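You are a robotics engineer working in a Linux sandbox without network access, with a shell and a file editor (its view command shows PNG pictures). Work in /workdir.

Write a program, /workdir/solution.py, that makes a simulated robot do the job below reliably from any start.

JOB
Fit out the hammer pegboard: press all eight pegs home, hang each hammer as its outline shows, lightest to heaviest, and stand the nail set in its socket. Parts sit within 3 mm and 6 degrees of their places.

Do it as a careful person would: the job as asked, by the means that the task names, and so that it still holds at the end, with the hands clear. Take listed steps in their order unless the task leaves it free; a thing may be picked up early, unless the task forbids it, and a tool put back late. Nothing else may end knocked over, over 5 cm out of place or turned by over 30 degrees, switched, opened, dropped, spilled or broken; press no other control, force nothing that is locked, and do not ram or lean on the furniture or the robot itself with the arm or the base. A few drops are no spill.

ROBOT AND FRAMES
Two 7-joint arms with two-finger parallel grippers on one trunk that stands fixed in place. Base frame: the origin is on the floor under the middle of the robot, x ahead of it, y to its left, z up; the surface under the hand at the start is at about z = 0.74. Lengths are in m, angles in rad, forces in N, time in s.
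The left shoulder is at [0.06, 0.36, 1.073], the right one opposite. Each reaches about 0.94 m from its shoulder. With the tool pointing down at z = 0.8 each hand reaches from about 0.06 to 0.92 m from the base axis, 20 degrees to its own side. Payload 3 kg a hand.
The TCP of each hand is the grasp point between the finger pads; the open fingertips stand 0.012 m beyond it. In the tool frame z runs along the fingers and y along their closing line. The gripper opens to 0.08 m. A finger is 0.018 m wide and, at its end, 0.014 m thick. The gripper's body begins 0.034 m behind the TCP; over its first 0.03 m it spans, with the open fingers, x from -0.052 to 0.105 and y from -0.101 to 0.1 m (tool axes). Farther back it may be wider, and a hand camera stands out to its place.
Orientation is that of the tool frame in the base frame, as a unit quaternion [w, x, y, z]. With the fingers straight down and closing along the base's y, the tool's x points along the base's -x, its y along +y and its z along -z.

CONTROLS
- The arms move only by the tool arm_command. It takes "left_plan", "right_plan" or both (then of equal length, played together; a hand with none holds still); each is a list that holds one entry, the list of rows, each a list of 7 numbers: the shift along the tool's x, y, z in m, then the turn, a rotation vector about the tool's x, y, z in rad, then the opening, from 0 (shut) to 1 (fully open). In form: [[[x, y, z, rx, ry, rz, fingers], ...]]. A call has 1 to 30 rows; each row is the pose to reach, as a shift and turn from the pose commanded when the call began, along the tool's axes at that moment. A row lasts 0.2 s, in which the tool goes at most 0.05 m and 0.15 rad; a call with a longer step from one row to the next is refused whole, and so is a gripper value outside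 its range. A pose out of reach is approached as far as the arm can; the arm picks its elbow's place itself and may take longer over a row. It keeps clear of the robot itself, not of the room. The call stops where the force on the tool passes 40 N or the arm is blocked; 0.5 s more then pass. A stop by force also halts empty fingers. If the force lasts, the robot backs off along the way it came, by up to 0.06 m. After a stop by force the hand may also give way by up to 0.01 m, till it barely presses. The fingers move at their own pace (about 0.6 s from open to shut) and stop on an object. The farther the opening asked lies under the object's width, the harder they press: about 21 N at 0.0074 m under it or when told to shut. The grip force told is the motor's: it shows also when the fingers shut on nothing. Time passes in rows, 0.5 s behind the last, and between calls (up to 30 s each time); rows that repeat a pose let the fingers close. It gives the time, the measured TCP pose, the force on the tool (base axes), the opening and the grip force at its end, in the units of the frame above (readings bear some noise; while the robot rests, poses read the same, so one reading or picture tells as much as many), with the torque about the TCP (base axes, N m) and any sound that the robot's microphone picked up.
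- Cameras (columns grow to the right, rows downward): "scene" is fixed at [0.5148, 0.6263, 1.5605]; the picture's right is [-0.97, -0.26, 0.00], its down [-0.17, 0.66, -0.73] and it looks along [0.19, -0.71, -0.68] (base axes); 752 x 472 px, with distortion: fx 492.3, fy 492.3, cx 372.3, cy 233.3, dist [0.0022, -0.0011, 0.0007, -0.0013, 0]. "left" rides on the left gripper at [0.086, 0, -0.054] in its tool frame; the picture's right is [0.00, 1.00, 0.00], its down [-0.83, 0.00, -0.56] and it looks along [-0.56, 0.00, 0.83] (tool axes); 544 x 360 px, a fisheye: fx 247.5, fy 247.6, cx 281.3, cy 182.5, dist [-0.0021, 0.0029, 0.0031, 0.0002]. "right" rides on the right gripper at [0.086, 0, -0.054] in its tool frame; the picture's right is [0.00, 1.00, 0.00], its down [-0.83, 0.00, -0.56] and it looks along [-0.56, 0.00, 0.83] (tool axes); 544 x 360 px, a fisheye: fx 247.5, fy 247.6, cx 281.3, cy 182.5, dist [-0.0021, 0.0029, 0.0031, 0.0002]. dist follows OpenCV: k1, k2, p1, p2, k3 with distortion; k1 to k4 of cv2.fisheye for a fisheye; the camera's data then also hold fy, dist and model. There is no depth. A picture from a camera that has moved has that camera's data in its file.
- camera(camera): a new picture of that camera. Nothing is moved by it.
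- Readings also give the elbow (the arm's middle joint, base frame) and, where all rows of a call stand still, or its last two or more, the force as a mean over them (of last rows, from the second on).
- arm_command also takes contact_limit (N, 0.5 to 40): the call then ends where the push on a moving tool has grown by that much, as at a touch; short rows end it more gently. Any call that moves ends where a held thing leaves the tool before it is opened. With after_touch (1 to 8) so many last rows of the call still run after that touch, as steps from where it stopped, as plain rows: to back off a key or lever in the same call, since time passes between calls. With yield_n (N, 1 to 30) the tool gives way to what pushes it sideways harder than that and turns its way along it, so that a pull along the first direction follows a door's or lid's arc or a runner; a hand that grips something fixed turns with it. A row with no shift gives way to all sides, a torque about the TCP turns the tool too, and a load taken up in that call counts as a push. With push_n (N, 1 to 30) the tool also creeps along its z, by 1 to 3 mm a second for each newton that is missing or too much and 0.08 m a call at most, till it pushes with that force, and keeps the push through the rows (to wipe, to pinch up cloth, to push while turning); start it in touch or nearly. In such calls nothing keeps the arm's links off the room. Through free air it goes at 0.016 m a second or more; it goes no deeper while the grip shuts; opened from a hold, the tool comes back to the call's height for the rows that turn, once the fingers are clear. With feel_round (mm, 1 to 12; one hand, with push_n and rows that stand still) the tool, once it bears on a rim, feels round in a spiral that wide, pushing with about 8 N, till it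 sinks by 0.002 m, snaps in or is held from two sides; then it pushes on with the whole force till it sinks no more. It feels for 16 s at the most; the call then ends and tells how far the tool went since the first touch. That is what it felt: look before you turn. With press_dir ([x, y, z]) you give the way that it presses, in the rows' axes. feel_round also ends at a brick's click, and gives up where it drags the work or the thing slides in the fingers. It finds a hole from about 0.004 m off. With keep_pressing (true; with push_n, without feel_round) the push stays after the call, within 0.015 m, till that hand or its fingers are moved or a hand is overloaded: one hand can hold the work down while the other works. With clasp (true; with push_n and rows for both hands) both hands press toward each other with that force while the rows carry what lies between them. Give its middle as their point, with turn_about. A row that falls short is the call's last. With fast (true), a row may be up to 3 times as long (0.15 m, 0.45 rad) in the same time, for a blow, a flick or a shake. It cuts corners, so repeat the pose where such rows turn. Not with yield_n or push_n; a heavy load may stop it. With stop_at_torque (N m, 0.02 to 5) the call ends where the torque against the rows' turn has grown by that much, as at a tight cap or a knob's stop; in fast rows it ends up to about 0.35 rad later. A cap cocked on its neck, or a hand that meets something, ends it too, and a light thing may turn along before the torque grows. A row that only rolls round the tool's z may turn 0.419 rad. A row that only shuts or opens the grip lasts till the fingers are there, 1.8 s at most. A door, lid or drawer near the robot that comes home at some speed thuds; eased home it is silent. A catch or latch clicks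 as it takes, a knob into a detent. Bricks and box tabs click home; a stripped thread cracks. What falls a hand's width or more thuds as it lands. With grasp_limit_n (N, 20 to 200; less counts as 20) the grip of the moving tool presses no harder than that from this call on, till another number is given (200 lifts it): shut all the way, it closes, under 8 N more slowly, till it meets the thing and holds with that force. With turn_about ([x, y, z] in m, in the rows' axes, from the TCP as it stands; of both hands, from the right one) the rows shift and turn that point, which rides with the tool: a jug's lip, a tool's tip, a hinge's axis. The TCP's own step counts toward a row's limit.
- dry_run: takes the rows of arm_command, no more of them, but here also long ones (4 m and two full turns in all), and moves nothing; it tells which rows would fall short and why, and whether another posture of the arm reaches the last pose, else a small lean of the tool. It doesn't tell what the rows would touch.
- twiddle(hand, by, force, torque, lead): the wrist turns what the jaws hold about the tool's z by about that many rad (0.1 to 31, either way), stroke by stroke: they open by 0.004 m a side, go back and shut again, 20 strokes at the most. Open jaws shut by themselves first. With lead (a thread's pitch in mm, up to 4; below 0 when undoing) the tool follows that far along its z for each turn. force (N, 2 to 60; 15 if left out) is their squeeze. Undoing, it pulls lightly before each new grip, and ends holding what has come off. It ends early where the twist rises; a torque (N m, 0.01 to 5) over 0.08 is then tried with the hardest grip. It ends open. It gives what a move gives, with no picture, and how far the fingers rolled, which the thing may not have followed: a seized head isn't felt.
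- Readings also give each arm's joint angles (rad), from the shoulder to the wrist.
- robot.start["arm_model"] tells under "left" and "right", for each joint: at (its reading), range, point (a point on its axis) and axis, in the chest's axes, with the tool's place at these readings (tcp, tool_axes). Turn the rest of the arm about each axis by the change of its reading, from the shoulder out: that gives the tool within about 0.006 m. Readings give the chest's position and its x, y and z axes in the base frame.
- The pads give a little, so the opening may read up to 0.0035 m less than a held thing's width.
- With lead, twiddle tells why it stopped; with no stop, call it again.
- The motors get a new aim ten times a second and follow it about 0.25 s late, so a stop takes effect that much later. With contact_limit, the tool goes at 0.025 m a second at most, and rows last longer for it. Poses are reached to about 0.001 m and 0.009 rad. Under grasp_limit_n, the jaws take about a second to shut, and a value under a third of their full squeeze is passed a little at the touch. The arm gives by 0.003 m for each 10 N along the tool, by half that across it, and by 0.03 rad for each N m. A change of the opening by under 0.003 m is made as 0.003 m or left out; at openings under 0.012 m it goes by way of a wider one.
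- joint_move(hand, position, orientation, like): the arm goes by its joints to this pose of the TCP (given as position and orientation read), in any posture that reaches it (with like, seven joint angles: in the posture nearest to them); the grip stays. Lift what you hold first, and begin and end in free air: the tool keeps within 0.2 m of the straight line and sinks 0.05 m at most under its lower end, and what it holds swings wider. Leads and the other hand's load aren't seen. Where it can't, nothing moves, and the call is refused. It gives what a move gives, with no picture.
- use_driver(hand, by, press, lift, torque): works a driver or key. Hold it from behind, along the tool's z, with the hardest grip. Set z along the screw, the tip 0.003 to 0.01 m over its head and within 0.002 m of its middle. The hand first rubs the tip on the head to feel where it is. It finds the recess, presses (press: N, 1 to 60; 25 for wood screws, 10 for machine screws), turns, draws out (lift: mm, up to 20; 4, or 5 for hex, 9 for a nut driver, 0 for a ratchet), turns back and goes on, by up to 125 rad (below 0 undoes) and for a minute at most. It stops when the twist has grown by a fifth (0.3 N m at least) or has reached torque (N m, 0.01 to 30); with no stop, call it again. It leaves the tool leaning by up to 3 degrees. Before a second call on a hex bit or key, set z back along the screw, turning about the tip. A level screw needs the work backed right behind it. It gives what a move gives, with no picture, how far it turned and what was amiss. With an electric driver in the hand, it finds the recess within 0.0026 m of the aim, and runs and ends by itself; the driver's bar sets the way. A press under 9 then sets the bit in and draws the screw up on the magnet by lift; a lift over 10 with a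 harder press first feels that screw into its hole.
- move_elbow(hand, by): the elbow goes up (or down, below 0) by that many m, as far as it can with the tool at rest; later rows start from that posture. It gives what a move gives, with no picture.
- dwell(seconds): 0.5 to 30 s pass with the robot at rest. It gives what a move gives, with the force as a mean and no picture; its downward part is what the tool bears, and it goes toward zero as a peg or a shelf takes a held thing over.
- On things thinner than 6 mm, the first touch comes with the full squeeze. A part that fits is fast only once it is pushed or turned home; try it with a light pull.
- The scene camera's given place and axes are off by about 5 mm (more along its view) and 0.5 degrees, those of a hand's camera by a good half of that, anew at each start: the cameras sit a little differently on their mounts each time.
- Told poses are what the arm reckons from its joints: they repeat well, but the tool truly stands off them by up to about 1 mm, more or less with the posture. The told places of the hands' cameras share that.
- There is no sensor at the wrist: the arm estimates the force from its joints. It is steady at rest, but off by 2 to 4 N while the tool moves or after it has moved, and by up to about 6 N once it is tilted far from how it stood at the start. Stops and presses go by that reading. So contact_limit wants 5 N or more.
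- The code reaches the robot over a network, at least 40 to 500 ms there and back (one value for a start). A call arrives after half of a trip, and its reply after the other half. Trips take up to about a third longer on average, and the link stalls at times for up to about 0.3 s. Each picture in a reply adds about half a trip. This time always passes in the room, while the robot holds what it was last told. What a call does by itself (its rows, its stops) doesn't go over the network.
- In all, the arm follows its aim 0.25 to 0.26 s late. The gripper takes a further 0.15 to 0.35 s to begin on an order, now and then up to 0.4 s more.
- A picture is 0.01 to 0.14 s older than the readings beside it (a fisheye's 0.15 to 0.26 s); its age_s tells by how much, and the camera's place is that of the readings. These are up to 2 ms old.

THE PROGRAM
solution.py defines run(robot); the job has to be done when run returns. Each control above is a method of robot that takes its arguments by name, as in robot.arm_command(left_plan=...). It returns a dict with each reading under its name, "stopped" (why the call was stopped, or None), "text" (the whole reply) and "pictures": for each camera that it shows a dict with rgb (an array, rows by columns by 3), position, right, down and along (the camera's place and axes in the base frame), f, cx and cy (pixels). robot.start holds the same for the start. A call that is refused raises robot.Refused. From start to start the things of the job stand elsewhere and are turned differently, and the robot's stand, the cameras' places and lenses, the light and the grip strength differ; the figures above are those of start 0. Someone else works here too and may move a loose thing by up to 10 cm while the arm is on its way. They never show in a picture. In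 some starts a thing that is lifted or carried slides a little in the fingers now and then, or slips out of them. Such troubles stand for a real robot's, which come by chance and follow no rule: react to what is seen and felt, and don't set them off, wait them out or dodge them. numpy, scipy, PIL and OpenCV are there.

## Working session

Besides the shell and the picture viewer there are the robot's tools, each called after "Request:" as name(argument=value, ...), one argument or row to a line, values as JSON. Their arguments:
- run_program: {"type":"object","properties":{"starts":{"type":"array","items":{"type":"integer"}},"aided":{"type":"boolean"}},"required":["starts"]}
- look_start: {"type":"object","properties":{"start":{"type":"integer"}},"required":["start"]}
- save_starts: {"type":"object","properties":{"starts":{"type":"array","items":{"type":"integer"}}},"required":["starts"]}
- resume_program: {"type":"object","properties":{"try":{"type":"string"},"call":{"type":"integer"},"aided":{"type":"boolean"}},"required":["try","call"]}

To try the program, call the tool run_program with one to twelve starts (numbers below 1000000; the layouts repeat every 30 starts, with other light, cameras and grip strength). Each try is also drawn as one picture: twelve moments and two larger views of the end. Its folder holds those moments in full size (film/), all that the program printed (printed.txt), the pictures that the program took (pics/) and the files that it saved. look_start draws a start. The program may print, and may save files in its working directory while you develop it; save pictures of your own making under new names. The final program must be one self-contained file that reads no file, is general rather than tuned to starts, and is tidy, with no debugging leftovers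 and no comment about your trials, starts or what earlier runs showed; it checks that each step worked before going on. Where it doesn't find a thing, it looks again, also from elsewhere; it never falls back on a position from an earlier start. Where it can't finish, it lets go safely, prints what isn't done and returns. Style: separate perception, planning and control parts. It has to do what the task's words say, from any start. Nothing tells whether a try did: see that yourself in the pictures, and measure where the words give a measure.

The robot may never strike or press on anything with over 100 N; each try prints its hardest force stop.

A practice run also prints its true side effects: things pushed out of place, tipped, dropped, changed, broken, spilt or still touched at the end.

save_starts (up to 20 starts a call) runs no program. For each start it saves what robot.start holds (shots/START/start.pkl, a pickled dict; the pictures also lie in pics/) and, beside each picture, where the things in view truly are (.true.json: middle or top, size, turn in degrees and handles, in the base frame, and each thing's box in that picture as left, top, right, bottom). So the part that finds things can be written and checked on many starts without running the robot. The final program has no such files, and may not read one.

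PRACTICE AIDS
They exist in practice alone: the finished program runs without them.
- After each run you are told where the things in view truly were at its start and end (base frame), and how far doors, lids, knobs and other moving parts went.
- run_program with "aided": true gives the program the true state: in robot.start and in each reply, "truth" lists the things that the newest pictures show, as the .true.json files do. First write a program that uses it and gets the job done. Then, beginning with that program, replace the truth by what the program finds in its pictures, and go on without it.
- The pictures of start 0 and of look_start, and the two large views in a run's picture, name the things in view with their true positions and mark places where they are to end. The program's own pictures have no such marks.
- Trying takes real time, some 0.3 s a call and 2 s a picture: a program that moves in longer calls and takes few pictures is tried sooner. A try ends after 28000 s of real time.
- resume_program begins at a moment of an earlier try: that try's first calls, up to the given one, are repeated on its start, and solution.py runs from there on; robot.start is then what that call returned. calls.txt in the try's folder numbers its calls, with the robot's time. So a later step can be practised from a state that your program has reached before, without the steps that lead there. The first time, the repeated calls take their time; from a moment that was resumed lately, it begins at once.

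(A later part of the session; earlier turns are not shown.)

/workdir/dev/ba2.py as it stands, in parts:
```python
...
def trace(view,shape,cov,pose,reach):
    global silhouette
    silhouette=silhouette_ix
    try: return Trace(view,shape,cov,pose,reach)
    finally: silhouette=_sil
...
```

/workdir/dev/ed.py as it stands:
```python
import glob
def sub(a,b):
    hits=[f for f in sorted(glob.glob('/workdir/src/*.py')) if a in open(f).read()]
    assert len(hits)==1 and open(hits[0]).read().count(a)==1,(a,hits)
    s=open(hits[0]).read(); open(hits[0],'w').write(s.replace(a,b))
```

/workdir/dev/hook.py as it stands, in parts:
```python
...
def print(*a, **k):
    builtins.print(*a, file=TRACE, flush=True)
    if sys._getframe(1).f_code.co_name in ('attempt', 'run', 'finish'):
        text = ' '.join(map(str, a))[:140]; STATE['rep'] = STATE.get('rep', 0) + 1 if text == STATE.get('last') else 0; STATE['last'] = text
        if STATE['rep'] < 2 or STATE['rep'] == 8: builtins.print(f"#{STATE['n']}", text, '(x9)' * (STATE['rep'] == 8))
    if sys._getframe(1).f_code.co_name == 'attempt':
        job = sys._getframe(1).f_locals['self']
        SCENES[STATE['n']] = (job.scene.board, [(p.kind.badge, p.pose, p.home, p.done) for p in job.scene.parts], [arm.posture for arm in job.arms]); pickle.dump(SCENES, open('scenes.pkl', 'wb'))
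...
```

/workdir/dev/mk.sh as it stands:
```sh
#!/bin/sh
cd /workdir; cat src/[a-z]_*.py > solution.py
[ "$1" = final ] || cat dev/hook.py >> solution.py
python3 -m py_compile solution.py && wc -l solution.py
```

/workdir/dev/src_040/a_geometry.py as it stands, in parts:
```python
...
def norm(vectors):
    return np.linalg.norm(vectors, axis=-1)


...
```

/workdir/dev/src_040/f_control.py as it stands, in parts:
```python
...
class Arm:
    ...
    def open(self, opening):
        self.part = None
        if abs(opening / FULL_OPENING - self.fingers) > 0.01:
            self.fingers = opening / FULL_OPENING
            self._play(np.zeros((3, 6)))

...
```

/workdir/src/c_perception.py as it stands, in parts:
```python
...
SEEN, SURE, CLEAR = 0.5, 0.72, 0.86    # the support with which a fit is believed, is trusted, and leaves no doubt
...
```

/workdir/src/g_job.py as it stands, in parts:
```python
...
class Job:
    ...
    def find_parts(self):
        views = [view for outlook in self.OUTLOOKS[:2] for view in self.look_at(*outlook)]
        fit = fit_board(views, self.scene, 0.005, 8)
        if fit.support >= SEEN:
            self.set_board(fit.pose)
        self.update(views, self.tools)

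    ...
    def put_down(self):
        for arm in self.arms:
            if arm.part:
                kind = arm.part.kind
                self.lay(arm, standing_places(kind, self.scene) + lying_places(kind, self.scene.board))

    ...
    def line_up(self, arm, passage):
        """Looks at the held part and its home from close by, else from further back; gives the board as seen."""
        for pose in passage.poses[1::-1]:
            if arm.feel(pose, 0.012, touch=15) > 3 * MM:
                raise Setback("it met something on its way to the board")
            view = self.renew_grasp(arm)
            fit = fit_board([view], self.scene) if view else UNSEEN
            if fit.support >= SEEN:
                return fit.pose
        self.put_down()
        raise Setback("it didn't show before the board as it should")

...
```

View /workdir/view/a.png

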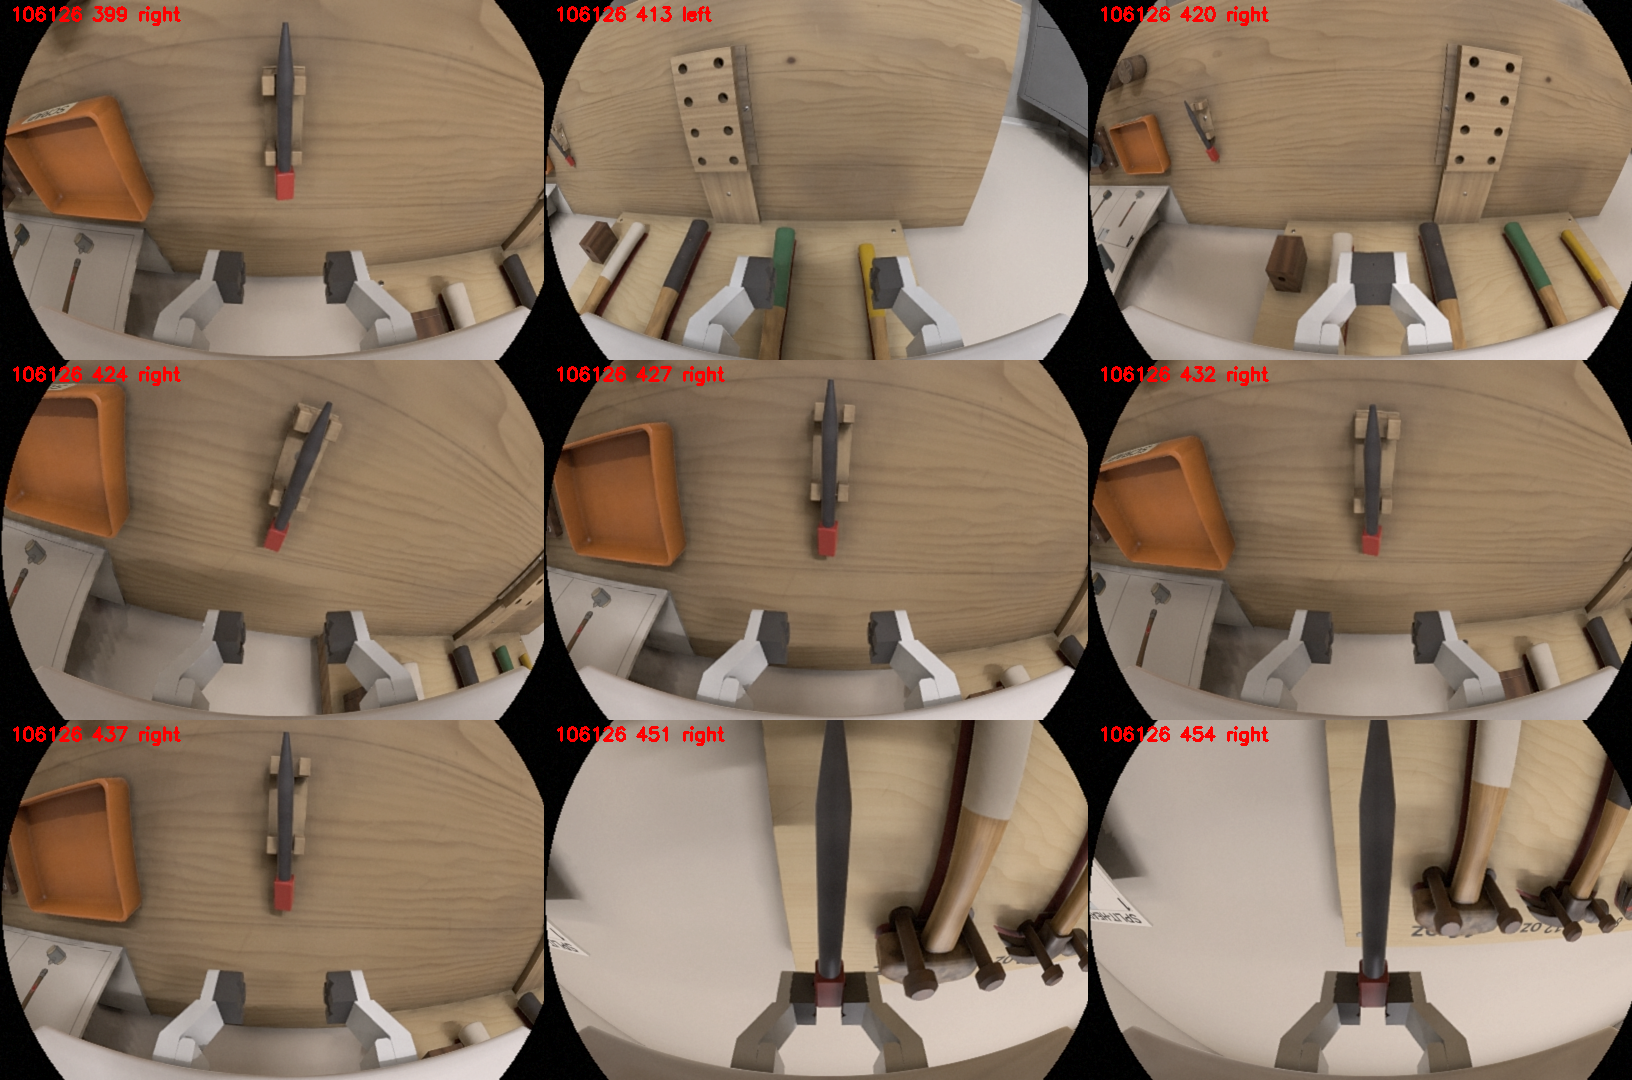

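```bash
cd /workdir && python3 - <<'EOF'
import glob,re,numpy as np
np.set_printoptions(precision=1,suppress=True,linewidth=200)
R=[]
for f in sorted(glob.glob('/workdir/runs/*/trace.txt')):
    run=f.split('/')[3]
    if int(run[:3])<24: continue
    L=open(f).read().split('\n'); P=[]; F=[]
    for i,l in enumerate(L):
        m=re.match(r'fit_board s=([\d.]+) v=([\d.]+) w=([\d.]+) \[(.*)\]',l)
        if m:
            p=np.array(m.group(4).split(),float); F.append(p)
            if L[i-1].startswith('fit_held') and float(m.group(1))>0.72: P.append(p)
    if len(P)>8:
        d=np.array(P)-[F[1][0],F[1][1],740]; k=np.linalg.norm(d[:,1:],axis=1).argmax(); R.append((np.linalg.norm(d[k,1:]),run,d[k]))
R.sort(key=lambda r:-r[0]); print(len(R),np.percentile([r[0] for r in R],[50,75,90,97]))
for r in R[:10]: print('%.1f'%r[0],r[1],r[2])
EOF
python3 - <<'EOF'
exec(open('/workdir/dev/ed.py').read())
sub('''        for pose in passage.poses[1::-1]:
''','''        for pose, needed in zip(passage.poses[1::-1], (SURE, SEEN)):
''')
sub('''            if fit.support >= SEEN:
                return fit.pose
        self.put_down()''','''            if fit.support >= needed:
                return fit.pose
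        self.put_down()''')
EOF
```

```text
100 [2.8 3.9 4.3 5.2]
6.7 044_start106126 [1.2 5.5 3.8]
6.4 043_start106126 [0.6 4.8 4.2]
5.5 038_start13 [ 0.   4.5 -3.1]
5.2 024_start33107 [0.5 5.2 0.6]
5.1 030_start56086 [ 1.4  4.6 -2.1]
5.0 032_start18 [ 1.3  3.3 -3.8]
4.7 029_start13 [-0.6  3.8 -2.8]
4.6 027_start47167 [1.7 4.3 1.7]
4.5 037_start5 [-2.6  4.4  1. ]
4.4 030_start55065 [ 3.2  0.1 -4.4]
```

```bash
cd /workdir && dev/mk.sh final && awk 'length>120' solution.py | wc -l; python3 -m pyflakes solution.py 2>&1 | head; md5sum solution.py; rm -rf dev/src_045; cp -r src dev/src_045; cp solution.py dev/solution_045.py; diff dev/solution_040.py solution.py; python3 -c "
s=[107147+1021*k for k in range(30)]; print(s, sorted(x%30 for x in s))"
```

```text
1986 solution.py
0
python3.13: No module named pyflakes
10bfdd8badaa728e846f6aedd2746118  solution.py
218a219,220
> CORNERS = np.array([(0, -275, 0), (0, 263.5, 0), (0, 263.5, 342), (0, -275, 342)]) * MM
> RIM = Shape(("plywood", [np.vstack(np.linspace(CORNERS, np.roll(CORNERS, 1, axis=0), 20, endpoint=False))] * 2))
556,557c558,562
< def fit_board(views, scene, slack, reach):
<     """Fits the board's face together with the pegs that are seated in it."""
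---
> def fit_board(views, scene, slack=0.003, reach=20):
>     """Fits the board's face together with the pegs that are seated in it.
> 
>     Its rim is faint but shows when little else does, so it serves to find the board and not to pin it down.
>     """
560a566
>     rims = [(view, RIM, covered) for view, _, covered in sights]
564c570,572
<     return fit_shape(sights, scene.board, [slack] * 3 + [0.004, 0.004, slack * 2], reach, shift(*OUTLINES_MIDDLE))
---
>     slacks, middle = np.array([slack] * 3 + [0.004, 0.004, slack * 2]), shift(*OUTLINES_MIDDLE)
>     rough = fit_shape(sights + rims, scene.board, slacks, reach, middle)
>     return fit_shape(sights, rough.pose, slacks / 2, 4, middle)
924c932
<         """whim is the most that chance adds to a cost, so that a retry may go about it another way."""
---
>         """whim lets a retry go another way: chance adds up to that to a cost, and so many detours are put last."""
1014c1022
<         for detour in self.DETOURS:
---
>         for detour in np.roll(self.DETOURS, -int(self.whim), axis=0):
1553c1561
<         for _ in range(2):
---
>         for last_round in (False, True):
1555c1563,1564
<                 self.attempt(title, action, target)
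---
>                 if not self.attempt(title, action, target) and not last_round:
>                     break    # what comes after a step waits till that is given up
1671c1680
<         fit = fit_board([view], self.scene, 0.003, 8)
---
>         fit = fit_board([view], self.scene)
1859a1869,1880
>     def line_up(self, arm, passage):
>         """Looks at the held part and its home from close by, else from further back; gives the board as seen."""
>         for pose, needed in zip(passage.poses[1::-1], (SURE, SEEN)):
>             if arm.feel(pose, 0.012, touch=15) > 3 * MM:
>                 raise Setback("it met something on its way to the board")
>             view = self.renew_grasp(arm)
>             fit = fit_board([view], self.scene) if view else UNSEEN
>             if fit.support >= needed:
>                 return fit.pose
>         self.put_down()
>         raise Setback("it didn't show before the board as it should")
> 
1861,1862c1882,1886
<         """Brings one of these parts before its home; gives the arm, the passage there and the board as seen now."""
<         if not (self.carrier and self.carrier.part in parts):
---
>         """Brings one of these parts before its home; gives the arm, the passage there and the board as seen now.
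> 
>         A retry goes on with the part that is in the hand, but every fourth one takes it anew.
>         """
>         if not (self.carrier and self.carrier.part in parts and self.setbacks % 4):
1870,1876c1894
<         if arm.feel(passage.poses[1], 0.012, touch=15) > 3 * MM:
<             raise Setback("it met something on its way to the board")
<         view = self.renew_grasp(arm)
<         if view is None:
<             self.put_down()
<             raise Setback("it didn't show in the hand as it should")
<         board = self.board_in(view)
---
>         board = self.line_up(arm, passage)
[107147, 108168, 109189, 110210, 111231, 112252, 113273, 114294, 115315, 116336, 117357, 118378, 119399, 120420, 121441, 122462, 123483, 124504, 125525, 126546, 127567, 128588, 129609, 130630, 131651, 132672, 133693, 134714, 135735, 136756] [0, 1, 2, 3, 4, 5, 6, 7, 8, 9, 10, 11, 12, 13, 14, 15, 16, 17, 18, 19, 20, 21, 22, 23, 24, 25, 26, 27, 28, 29]
```

Request:
run_program(
  starts=[107147,108168,109189,110210,111231,112252,113273,114294,115315,116336],
)

```text
start 107147: the program ran to its end; ended at 1101 s after 475 calls; force stops 0; side effects: none; picture: runs/045_start107147/film.png
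truly, at the start (base frame, m): yellow tack hammer middle [0.717, -0.15, 0.748], turned -90.0 degrees; green curved claw hammer middle [0.745, -0.279, 0.751], turned -100.0 degrees; black straight claw hammer middle [0.736, 0.26, 0.752], turned -90.0 degrees; white cross peen hammer middle [0.746, 0.123, 0.753], turned -82.0 degrees; nail set middle [0.734, -0.384, 0.756], turned -90.0 degrees; hammer peg middle [0.672, 0.009, 0.782], turned -90.0 degrees; hammer peg middle [0.672, -0.039, 0.782], turned -90.0 degrees; hammer peg middle [0.714, 0.009, 0.782], turned -90.0 degrees; hammer peg middle [0.714, -0.039, 0.782], turned -90.0 degrees; hammer peg middle [0.756, 0.009, 0.782], turned -90.0 degrees; hammer peg middle [0.756, -0.039, 0.782], turned -90.0 degrees; hammer peg middle [0.798, 0.009, 0.782], turned -90.0 degrees; hammer peg middle [0.798, -0.039, 0.782], turned -90.0 degrees
truly, at the end (base frame, m): yellow tack hammer middle [0.906, 0.189, 0.917], turned -90.0 degrees; green curved claw hammer middle [0.904, 0.071, 0.905], turned -90.0 degrees; black straight claw hammer middle [0.903, -0.071, 0.9], turned -90.0 degrees; white cross peen hammer middle [0.901, -0.194, 0.909], turned -90.0 degrees; nail set middle [0.889, -0.258, 0.877], turned -90.0 degrees; hammer peg middle [0.898, 0.164, 1.008], turned 90.0 degrees; hammer peg middle [0.898, 0.206, 1.008], turned -90.0 degrees; hammer peg middle [0.898, 0.095, 1.006], turned 90.0 degrees; hammer peg middle [0.898, 0.048, 1.001], turned 89.0 degrees; hammer peg middle [0.898, -0.093, 1.007], turned 91.0 degrees; hammer peg middle [0.898, -0.044, 1.001], turned 90.0 degrees; hammer peg middle [0.898, -0.215, 0.991], turned 12.0 degrees; hammer peg middle [0.898, -0.169, 0.991], turned -85.0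 degrees
Done: the pegs, the hammers and the nail set are home.

start 108168: the program ran to its end; ended at 816 s after 438 calls; force stops 0; side effects: none; picture: runs/045_start108168/film.png
truly, at the start (base frame, m): yellow tack hammer middle [0.716, -0.043, 0.748], turned -90.0 degrees; green curved claw hammer middle [0.76, -0.173, 0.751], turned -91.0 degrees; black straight claw hammer middle [0.732, 0.399, 0.752], turned -90.0 degrees; white cross peen hammer middle [0.711, 0.197, 0.753], turned -98.0 degrees; nail set middle [0.734, -0.284, 0.756], turned -90.0 degrees; hammer peg middle [0.672, 0.109, 0.782], turned -90.0 degrees; hammer peg middle [0.672, 0.061, 0.782], turned -90.0 degrees; hammer peg middle [0.714, 0.109, 0.782], turned -90.0 degrees; hammer peg middle [0.714, 0.061, 0.782], turned -90.0 degrees; hammer peg middle [0.756, 0.109, 0.782], turned -90.0 degrees; hammer peg middle [0.756, 0.061, 0.782], turned -90.0 degrees; hammer peg middle [0.798, 0.109, 0.782], turned -90.0 degrees; hammer peg middle [0.798, 0.061, 0.782], turned -90.0 degrees
truly, at the end (base frame, m): yellow tack hammer middle [0.906, 0.288, 0.917], turned -90.0 degrees; green curved claw hammer middle [0.903, 0.171, 0.905], turned -91.0 degrees; black straight claw hammer middle [0.904, 0.029, 0.9], turned -89.0 degrees; white cross peen hammer middle [0.9, -0.094, 0.909], turned -89.0 degrees; nail set middle [0.889, -0.159, 0.877], turned -90.0 degrees; hammer peg middle [0.898, -0.069, 0.991], turned -163.0 degrees; hammer peg middle [0.898, -0.115, 0.991], turned 91.0 degrees; hammer peg middle [0.898, 0.056, 1.001], turned -12.0 degrees; hammer peg middle [0.898, 0.008, 1.007], turned 92.0 degrees; hammer peg middle [0.898, 0.148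, 1.001], turned 90.0 degrees; hammer peg middle [0.898, 0.195, 1.006], turned -90.0 degrees; hammer peg middle [0.898, 0.264, 1.008], turned 90.0 degrees; hammer peg middle [0.898, 0.306, 1.008], turned -90.0 degrees
Done: the pegs, the hammers and the nail set are home.

start 109189: the program ran to its end; ended at 860 s after 428 calls; force stops 0; side effects: none; picture: runs/045_start109189/film.png
truly, at the start (base frame, m): yellow tack hammer middle [0.724, -0.146, 0.748], turned -94.0 degrees; green curved claw hammer middle [0.719, -0.273, 0.751], turned -90.0 degrees; black straight claw hammer middle [0.68, 0.266, 0.752], turned -89.0 degrees; white cross peen hammer middle [0.69, 0.124, 0.753], turned -97.0 degrees; nail set middle [0.684, -0.384, 0.756], turned -90.0 degrees; hammer peg middle [0.622, 0.009, 0.782], turned -90.0 degrees; hammer peg middle [0.622, -0.039, 0.782], turned -90.0 degrees; hammer peg middle [0.664, 0.009, 0.782], turned -90.0 degrees; hammer peg middle [0.664, -0.039, 0.782], turned -90.0 degrees; hammer peg middle [0.706, 0.009, 0.782], turned -90.0 degrees; hammer peg middle [0.706, -0.039, 0.782], turned -90.0 degrees; hammer peg middle [0.748, 0.009, 0.782], turned -90.0 degrees; hammer peg middle [0.748, -0.039, 0.782], turned -90.0 degrees
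truly, at the end (base frame, m): yellow tack hammer middle [0.855, 0.188, 0.917], turned -90.0 degrees; green curved claw hammer middle [0.852, 0.07, 0.905], turned -91.0 degrees; black straight claw hammer middle [0.853, -0.071, 0.9], turned -90.0 degrees; white cross peen hammer middle [0.851, -0.193, 0.909], turned -89.0 degrees; nail set middle [0.839, -0.26, 0.877], turned -90.0 degrees; hammer peg middle [0.848, 0.164, 1.008], turned 90.0 degrees; hammer peg middle [0.848, 0.206, 1.008], turned -90.0 degrees; hammer peg middle [0.848, 0.095, 1.006], turned 90.0 degrees; hammer peg middle [0.848, 0.048, 1.001], turned 90.0 degrees; hammer peg middle [0.848, -0.044, 1.0], turned 90.0 degrees; hammer peg middle [0.848, -0.093, 1.007], turned 10.0 degrees; hammer peg middle [0.848, -0.215, 0.991], turned -88.0 degrees; hammer peg middle [0.848, -0.169, 0.991], turned -90.0 degrees
Done: the pegs, the hammers and the nail set are home.

start 110210: the program ran to its end; ended at 1053 s after 472 calls; force stops 0; side effects: none; picture: runs/045_start110210/film.png
truly, at the start (base frame, m): yellow tack hammer middle [0.704, -0.161, 0.748], turned -94.0 degrees; green curved claw hammer middle [0.761, -0.296, 0.751], turned -98.0 degrees; black straight claw hammer middle [0.743, 0.29, 0.752], turned -83.0 degrees; white cross peen hammer middle [0.712, 0.125, 0.753], turned -80.0 degrees; nail set middle [0.734, -0.384, 0.756], turned -90.0 degrees; hammer peg middle [0.672, 0.009, 0.782], turned -90.0 degrees; hammer peg middle [0.672, -0.039, 0.782], turned -90.0 degrees; hammer peg middle [0.714, 0.009, 0.782], turned -90.0 degrees; hammer peg middle [0.714, -0.039, 0.782], turned -90.0 degrees; hammer peg middle [0.756, 0.009, 0.782],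 turned -90.0 degrees; hammer peg middle [0.756, -0.039, 0.782], turned -90.0 degrees; hammer peg middle [0.798, 0.009, 0.782], turned -90.0 degrees; hammer peg middle [0.798, -0.039, 0.782], turned -90.0 degrees
truly, at the end (base frame, m): yellow tack hammer middle [0.906, 0.189, 0.917], turned -90.0 degrees; green curved claw hammer middle [0.903, 0.071, 0.905], turned -91.0 degrees; black straight claw hammer middle [0.903, -0.071, 0.901], turned -90.0 degrees; white cross peen hammer middle [0.902, -0.194, 0.909], turned -89.0 degrees; nail set middle [0.889, -0.26, 0.877], turned -90.0 degrees; hammer peg middle [0.898, 0.164, 1.008], turned 90.0 degrees; hammer peg middle [0.898, 0.206, 1.008], turned -90.0 degrees; hammer peg middle [0.898, 0.095, 1.006], turned 90.0 degrees; hammer peg middle [0.898, 0.048, 1.001], turned 89.0 degrees; hammer peg middle [0.898, -0.093, 1.007], turned 91.0 degrees; hammer peg middle [0.898, -0.044, 1.001], turned 90.0 degrees; hammer peg middle [0.898, -0.215, 0.991], turned 15.0 degrees; hammer peg middle [0.898, -0.169, 0.991], turned -85.0 degrees
16 oz cross peen hammer: it has slid in the fingers
16 oz cross peen hammer: no way home in that grasp
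Done: the pegs, the hammers and the nail set are home.

start 111231: the program ran to its end; ended at 806 s after 410 calls; force stops 0; side effects: none; picture: runs/045_start111231/film.png
truly, at the start (base frame, m): yellow tack hammer middle [0.667, -0.151, 0.748], turned -106.0 degrees; green curved claw hammer middle [0.661, -0.308, 0.751], turned -88.0 degrees; black straight claw hammer middle [0.702, 0.281, 0.752], turned -90.0 degrees; white cross peen hammer middle [0.723, 0.122, 0.753], turned -84.0 degrees; nail set middle [0.684, -0.384, 0.756], turned -90.0 degrees; hammer peg middle [0.622, 0.009, 0.782], turned -90.0 degrees; hammer peg middle [0.622, -0.039, 0.782], turned -90.0 degrees; hammer peg middle [0.664, 0.009, 0.782], turned -90.0 degrees; hammer peg middle [0.664, -0.039, 0.782], turned -90.0 degrees; hammer peg middle [0.706, 0.009, 0.782], turned -90.0 degrees; hammer peg middle [0.706, -0.039, 0.782], turned -90.0 degrees; hammer peg middle [0.748, 0.009, 0.782], turned -90.0 degrees; hammer peg middle [0.748, -0.039, 0.782], turned -90.0 degrees
truly, at the end (base frame, m): yellow tack hammer middle [0.856, 0.189, 0.917], turned -90.0 degrees; green curved claw hammer middle [0.854, 0.071, 0.905], turned -90.0 degrees; black straight claw hammer middle [0.854, -0.071, 0.901], turned -90.0 degrees; white cross peen hammer middle [0.85, -0.194, 0.909], turned -89.0 degrees; nail set middle [0.84, -0.258, 0.877], turned -90.0 degrees; hammer peg middle [0.848, 0.164, 1.008], turned 89.0 degrees; hammer peg middle [0.848, 0.206, 1.008], turned -90.0 degrees; hammer peg middle [0.848, 0.095, 1.006], turned 90.0 degrees; hammer peg middle [0.848, 0.049, 1.001], turned 89.0 degrees; hammer peg middle [0.848, -0.044, 1.001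], turned 90.0 degrees; hammer peg middle [0.848, -0.093, 1.007], turned -89.0 degrees; hammer peg middle [0.848, -0.215, 0.991], turned -88.0 degrees; hammer peg middle [0.848, -0.169, 0.991], turned -90.0 degrees
Done: the pegs, the hammers and the nail set are home.

start 112252: the program ran to its end; ended at 951 s after 430 calls; force stops 0; side effects: none; picture: runs/045_start112252/film.png
truly, at the start (base frame, m): yellow tack hammer middle [0.717, -0.146, 0.748], turned -86.0 degrees; green curved claw hammer middle [0.668, -0.311, 0.751], turned -89.0 degrees; black straight claw hammer middle [0.711, 0.302, 0.752], turned -89.0 degrees; white cross peen hammer middle [0.734, 0.134, 0.753], turned -83.0 degrees; nail set middle [0.684, -0.384, 0.756], turned -90.0 degrees; hammer peg middle [0.622, 0.009, 0.782], turned -90.0 degrees; hammer peg middle [0.622, -0.039, 0.782], turned -90.0 degrees; hammer peg middle [0.664, 0.009, 0.782], turned -90.0 degrees; hammer peg middle [0.664, -0.039, 0.782], turned -90.0 degrees; hammer peg middle [0.706, 0.009, 0.782], turned -90.0 degrees; hammer peg middle [0.706, -0.039, 0.782], turned -90.0 degrees; hammer peg middle [0.748, 0.009, 0.782], turned -90.0 degrees; hammer peg middle [0.748, -0.039, 0.782], turned -90.0 degrees
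truly, at the end (base frame, m): yellow tack hammer middle [0.855, 0.188, 0.917], turned -90.0 degrees; green curved claw hammer middle [0.854, 0.071, 0.905], turned -90.0 degrees; black straight claw hammer middle [0.853, -0.072, 0.9], turned -89.0 degrees; white cross peen hammer middle [0.851, -0.194, 0.909], turned -89.0 degrees; nail set middle [0.84, -0.259, 0.877], turned -89.0 degrees; hammer peg middle [0.848, 0.164, 1.008], turned 89.0 degrees; hammer peg middle [0.848, 0.206, 1.008], turned -90.0 degrees; hammer peg middle [0.848, 0.095, 1.006], turned 90.0 degrees; hammer peg middle [0.848, 0.048, 1.001], turned 89.0 degrees; hammer peg middle [0.848, -0.044, 1.0], turned 89.0 degrees; hammer peg middle [0.848, -0.093, 1.007], turned 33.0 degrees; hammer peg middle [0.848, -0.215, 0.991], turned -88.0 degrees; hammer peg middle [0.848, -0.169, 0.991], turned -90.0 degrees
Done: the pegs, the hammers and the nail set are home.

start 113273: the program ran to its end; ended at 898 s after 405 calls; force stops 0; side effects: none; picture: runs/045_start113273/film.png
truly, at the start (base frame, m): yellow tack hammer middle [0.664, -0.042, 0.748], turned -90.0 degrees; green curved claw hammer middle [0.685, -0.175, 0.751], turned -90.0 degrees; black straight claw hammer middle [0.713, 0.384, 0.752], turned -80.0 degrees; white cross peen hammer middle [0.728, 0.228, 0.753], turned -95.0 degrees; nail set middle [0.684, -0.284, 0.756], turned -90.0 degrees; hammer peg middle [0.622, 0.109, 0.782], turned -90.0 degrees; hammer peg middle [0.622, 0.061, 0.782], turned -90.0 degrees; hammer peg middle [0.664, 0.109, 0.782], turned -90.0 degrees; hammer peg middle [0.664, 0.061, 0.782], turned -90.0 degrees; hammer peg middle [0.706, 0.109, 0.782], turned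 -90.0 degrees; hammer peg middle [0.706, 0.061, 0.782], turned -90.0 degrees; hammer peg middle [0.748, 0.109, 0.782], turned -90.0 degrees; hammer peg middle [0.748, 0.061, 0.782], turned -90.0 degrees
truly, at the end (base frame, m): yellow tack hammer middle [0.856, 0.29, 0.917], turned -90.0 degrees; green curved claw hammer middle [0.852, 0.17, 0.905], turned -91.0 degrees; black straight claw hammer middle [0.853, 0.029, 0.901], turned -90.0 degrees; white cross peen hammer middle [0.85, -0.094, 0.909], turned -90.0 degrees; nail set middle [0.84, -0.158, 0.877], turned -90.0 degrees; hammer peg middle [0.848, -0.069, 0.991], turned 92.0 degrees; hammer peg middle [0.848, -0.115, 0.991], turned 91.0 degrees; hammer peg middle [0.848, 0.057, 1.001], turned -163.0 degrees; hammer peg middle [0.848, 0.008, 1.007], turned 90.0 degrees; hammer peg middle [0.848, 0.149, 1.002], turned 90.0 degrees; hammer peg middle [0.848, 0.195, 1.006], turned 170.0 degrees; hammer peg middle [0.848, 0.264, 1.008], turned 92.0 degrees; hammer peg middle [0.848, 0.306, 1.008], turned -90.0 degrees
Done: the pegs, the hammers and the nail set are home.

start 114294: the program ran to its end; ended at 934 s after 449 calls; force stops 0; side effects: none; picture: runs/045_start114294/film.png
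truly, at the start (base frame, m): yellow tack hammer middle [0.707, -0.161, 0.748], turned -95.0 degrees; green curved claw hammer middle [0.723, -0.278, 0.751], turned -91.0 degrees; black straight claw hammer middle [0.755, 0.263, 0.752], turned -99.0 degrees; white cross peen hammer middle [0.711, 0.089, 0.753], turned -90.0 degrees; nail set middle [0.734, -0.384, 0.756], turned -90.0 degrees; hammer peg middle [0.672, 0.009, 0.782], turned -90.0 degrees; hammer peg middle [0.672, -0.039, 0.782], turned -90.0 degrees; hammer peg middle [0.714, 0.009, 0.782], turned -90.0 degrees; hammer peg middle [0.714, -0.039, 0.782], turned -90.0 degrees; hammer peg middle [0.756, 0.009, 0.782], turned -90.0 degrees; hammer peg middle [0.756, -0.039, 0.782], turned -90.0 degrees; hammer peg middle [0.798, 0.009, 0.782], turned -90.0 degrees; hammer peg middle [0.798, -0.039, 0.782], turned -90.0 degrees
truly, at the end (base frame, m): yellow tack hammer middle [0.906, 0.189, 0.917], turned -90.0 degrees; green curved claw hammer middle [0.904, 0.071, 0.905], turned -90.0 degrees; black straight claw hammer middle [0.904, -0.071, 0.901], turned -90.0 degrees; white cross peen hammer middle [0.9, -0.194, 0.909], turned -90.0 degrees; nail set middle [0.89, -0.258, 0.877], turned -89.0 degrees; hammer peg middle [0.898, 0.164, 1.008], turned 89.0 degrees; hammer peg middle [0.898, 0.206, 1.008], turned -90.0 degrees; hammer peg middle [0.898, 0.095, 1.006], turned 90.0 degrees; hammer peg middle [0.898, 0.048, 1.001], turned -40.0 degrees; hammer peg middle [0.898, -0.092, 1.007], turned 91.0 degrees; hammer peg middle [0.898, -0.044, 1.001], turned 90.0 degrees; hammer peg middle [0.898, -0.215, 0.991], turned 9.0 degrees; hammer peg middle [0.898, -0.169, 0.991], turned -86.0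 degrees
Done: the pegs, the hammers and the nail set are home.

start 115315: the program ran to its end; ended at 897 s after 437 calls; force stops 0; side effects: none; picture: runs/045_start115315/film.png
truly, at the start (base frame, m): yellow tack hammer middle [0.685, -0.232, 0.748], turned -92.0 degrees; green curved claw hammer middle [0.71, -0.35, 0.751], turned -92.0 degrees; black straight claw hammer middle [0.705, 0.21, 0.752], turned -85.0 degrees; white cross peen hammer middle [0.713, 0.054, 0.753], turned -81.0 degrees; nail set middle [0.684, -0.434, 0.756], turned -90.0 degrees; hammer peg middle [0.622, -0.041, 0.782], turned -90.0 degrees; hammer peg middle [0.622, -0.089, 0.782], turned -90.0 degrees; hammer peg middle [0.664, -0.041, 0.782], turned -90.0 degrees; hammer peg middle [0.664, -0.089, 0.782], turned -90.0 degrees; hammer peg middle [0.706, -0.041, 0.782], turned -90.0 degrees; hammer peg middle [0.706, -0.089, 0.782], turned -90.0 degrees; hammer peg middle [0.748, -0.041, 0.782], turned -90.0 degrees; hammer peg middle [0.748, -0.089, 0.782], turned -90.0 degrees; worn face middle [0.583, -0.55, 0.757], turned -90.0 degrees
truly, at the end (base frame, m): yellow tack hammer middle [0.856, 0.138, 0.917], turned -90.0 degrees; green curved claw hammer middle [0.854, 0.021, 0.905], turned -90.0 degrees; black straight claw hammer middle [0.853, -0.121, 0.901], turned -90.0 degrees; white cross peen hammer middle [0.851, -0.244, 0.909], turned -90.0 degrees; nail set middle [0.84, -0.308, 0.877], turned -90.0 degrees; hammer peg middle [0.848, 0.156, 1.008], turned 89.0 degrees; hammer peg middle [0.848, 0.114, 1.008], turned -34.0 degrees; hammer peg middle [0.848, 0.045, 1.006], turned 90.0 degrees; hammer peg middle [0.848,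 -0.002, 1.001], turned 89.0 degrees; hammer peg middle [0.848, -0.094, 1.001], turned 88.0 degrees; hammer peg middle [0.848, -0.142, 1.007], turned 91.0 degrees; hammer peg middle [0.848, -0.265, 0.991], turned -88.0 degrees; hammer peg middle [0.848, -0.219, 0.991], turned -90.0 degrees
Done: the pegs, the hammers and the nail set are home.

start 116336: the program ran to its end; ended at 970 s after 466 calls; force stops 0; side effects: none; picture: runs/045_start116336/film.png
truly, at the start (base frame, m): yellow tack hammer middle [0.688, -0.207, 0.748], turned -97.0 degrees; green curved claw hammer middle [0.693, -0.335, 0.751], turned -90.0 degrees; black straight claw hammer middle [0.72, 0.23, 0.752], turned -94.0 degrees; white cross peen hammer middle [0.743, 0.059, 0.753], turned -98.0 degrees; nail set middle [0.684, -0.434, 0.756], turned -90.0 degrees; hammer peg middle [0.622, -0.041, 0.782], turned -90.0 degrees; hammer peg middle [0.622, -0.089, 0.782], turned -90.0 degrees; hammer peg middle [0.664, -0.041, 0.782], turned -90.0 degrees; hammer peg middle [0.664, -0.089, 0.782], turned -90.0 degrees; hammer peg middle [0.706, -0.041, 0.782], turned -90.0 degrees; hammer peg middle [0.706, -0.089, 0.782], turned -90.0 degrees; hammer peg middle [0.748, -0.041, 0.782], turned -90.0 degrees; hammer peg middle [0.748, -0.089, 0.782], turned -90.0 degrees
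truly, at the end (base frame, m): yellow tack hammer middle [0.856, 0.14, 0.917], turned -90.0 degrees; green curved claw hammer middle [0.853, 0.021, 0.904], turned -90.0 degrees; black straight claw hammer middle [0.853, -0.121, 0.9], turned -90.0 degrees; white cross peen hammer middle [0.85, -0.244, 0.909], turned -90.0 degrees; nail set middle [0.839, -0.31, 0.877], turned -89.0 degrees; hammer peg middle [0.848, 0.156, 1.008], turned 90.0 degrees; hammer peg middle [0.848, 0.114, 1.008], turned 22.0 degrees; hammer peg middle [0.848, 0.045, 1.005], turned 90.0 degrees; hammer peg middle [0.848, -0.002, 1.001], turned 89.0 degrees; hammer peg middle [0.848, -0.094, 1.001], turned 87.0 degrees; hammer peg middle [0.848, -0.142, 1.007], turned 91.0 degrees; hammer peg middle [0.848, -0.265, 0.991], turned -88.0 degrees; hammer peg middle [0.848, -0.219, 0.991], turned -90.0 degrees
12 oz straight claw hammer: it met a peg on its way in
12 oz straight claw hammer: no way home in that grasp
Done: the pegs, the hammers and the nail set are home.
```

```bash
cd /workdir && cat > dev/ends.py <<'EOF'
import sys,glob,cv2,numpy as np
ims=[]
for d in sorted(glob.glob(f'/workdir/runs/{sys.argv[1]}_start*')):
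    f=sorted(glob.glob(d+'/pics/*_right.png'))[-1]; g=sorted(glob.glob(d+'/pics/*_left.png'))[-1]
    im=np.hstack([cv2.imread(x)[:300,92:452] for x in (g,f)]); im=cv2.resize(im,None,fx=0.6,fy=0.6,interpolation=cv2.INTER_AREA)
    cv2.putText(im,d.split('start')[1],(5,15),0,0.5,(0,0,255),1); ims.append(im)
while len(ims)%3: ims.append(0*ims[0])
cv2.imwrite('/workdir/view/a.png',np.vstack([np.hstack(ims[k:k+3]) for k in range(0,len(ims),3)]))
EOF
python3 dev/ends.py 045
```

```text
(no output)
```

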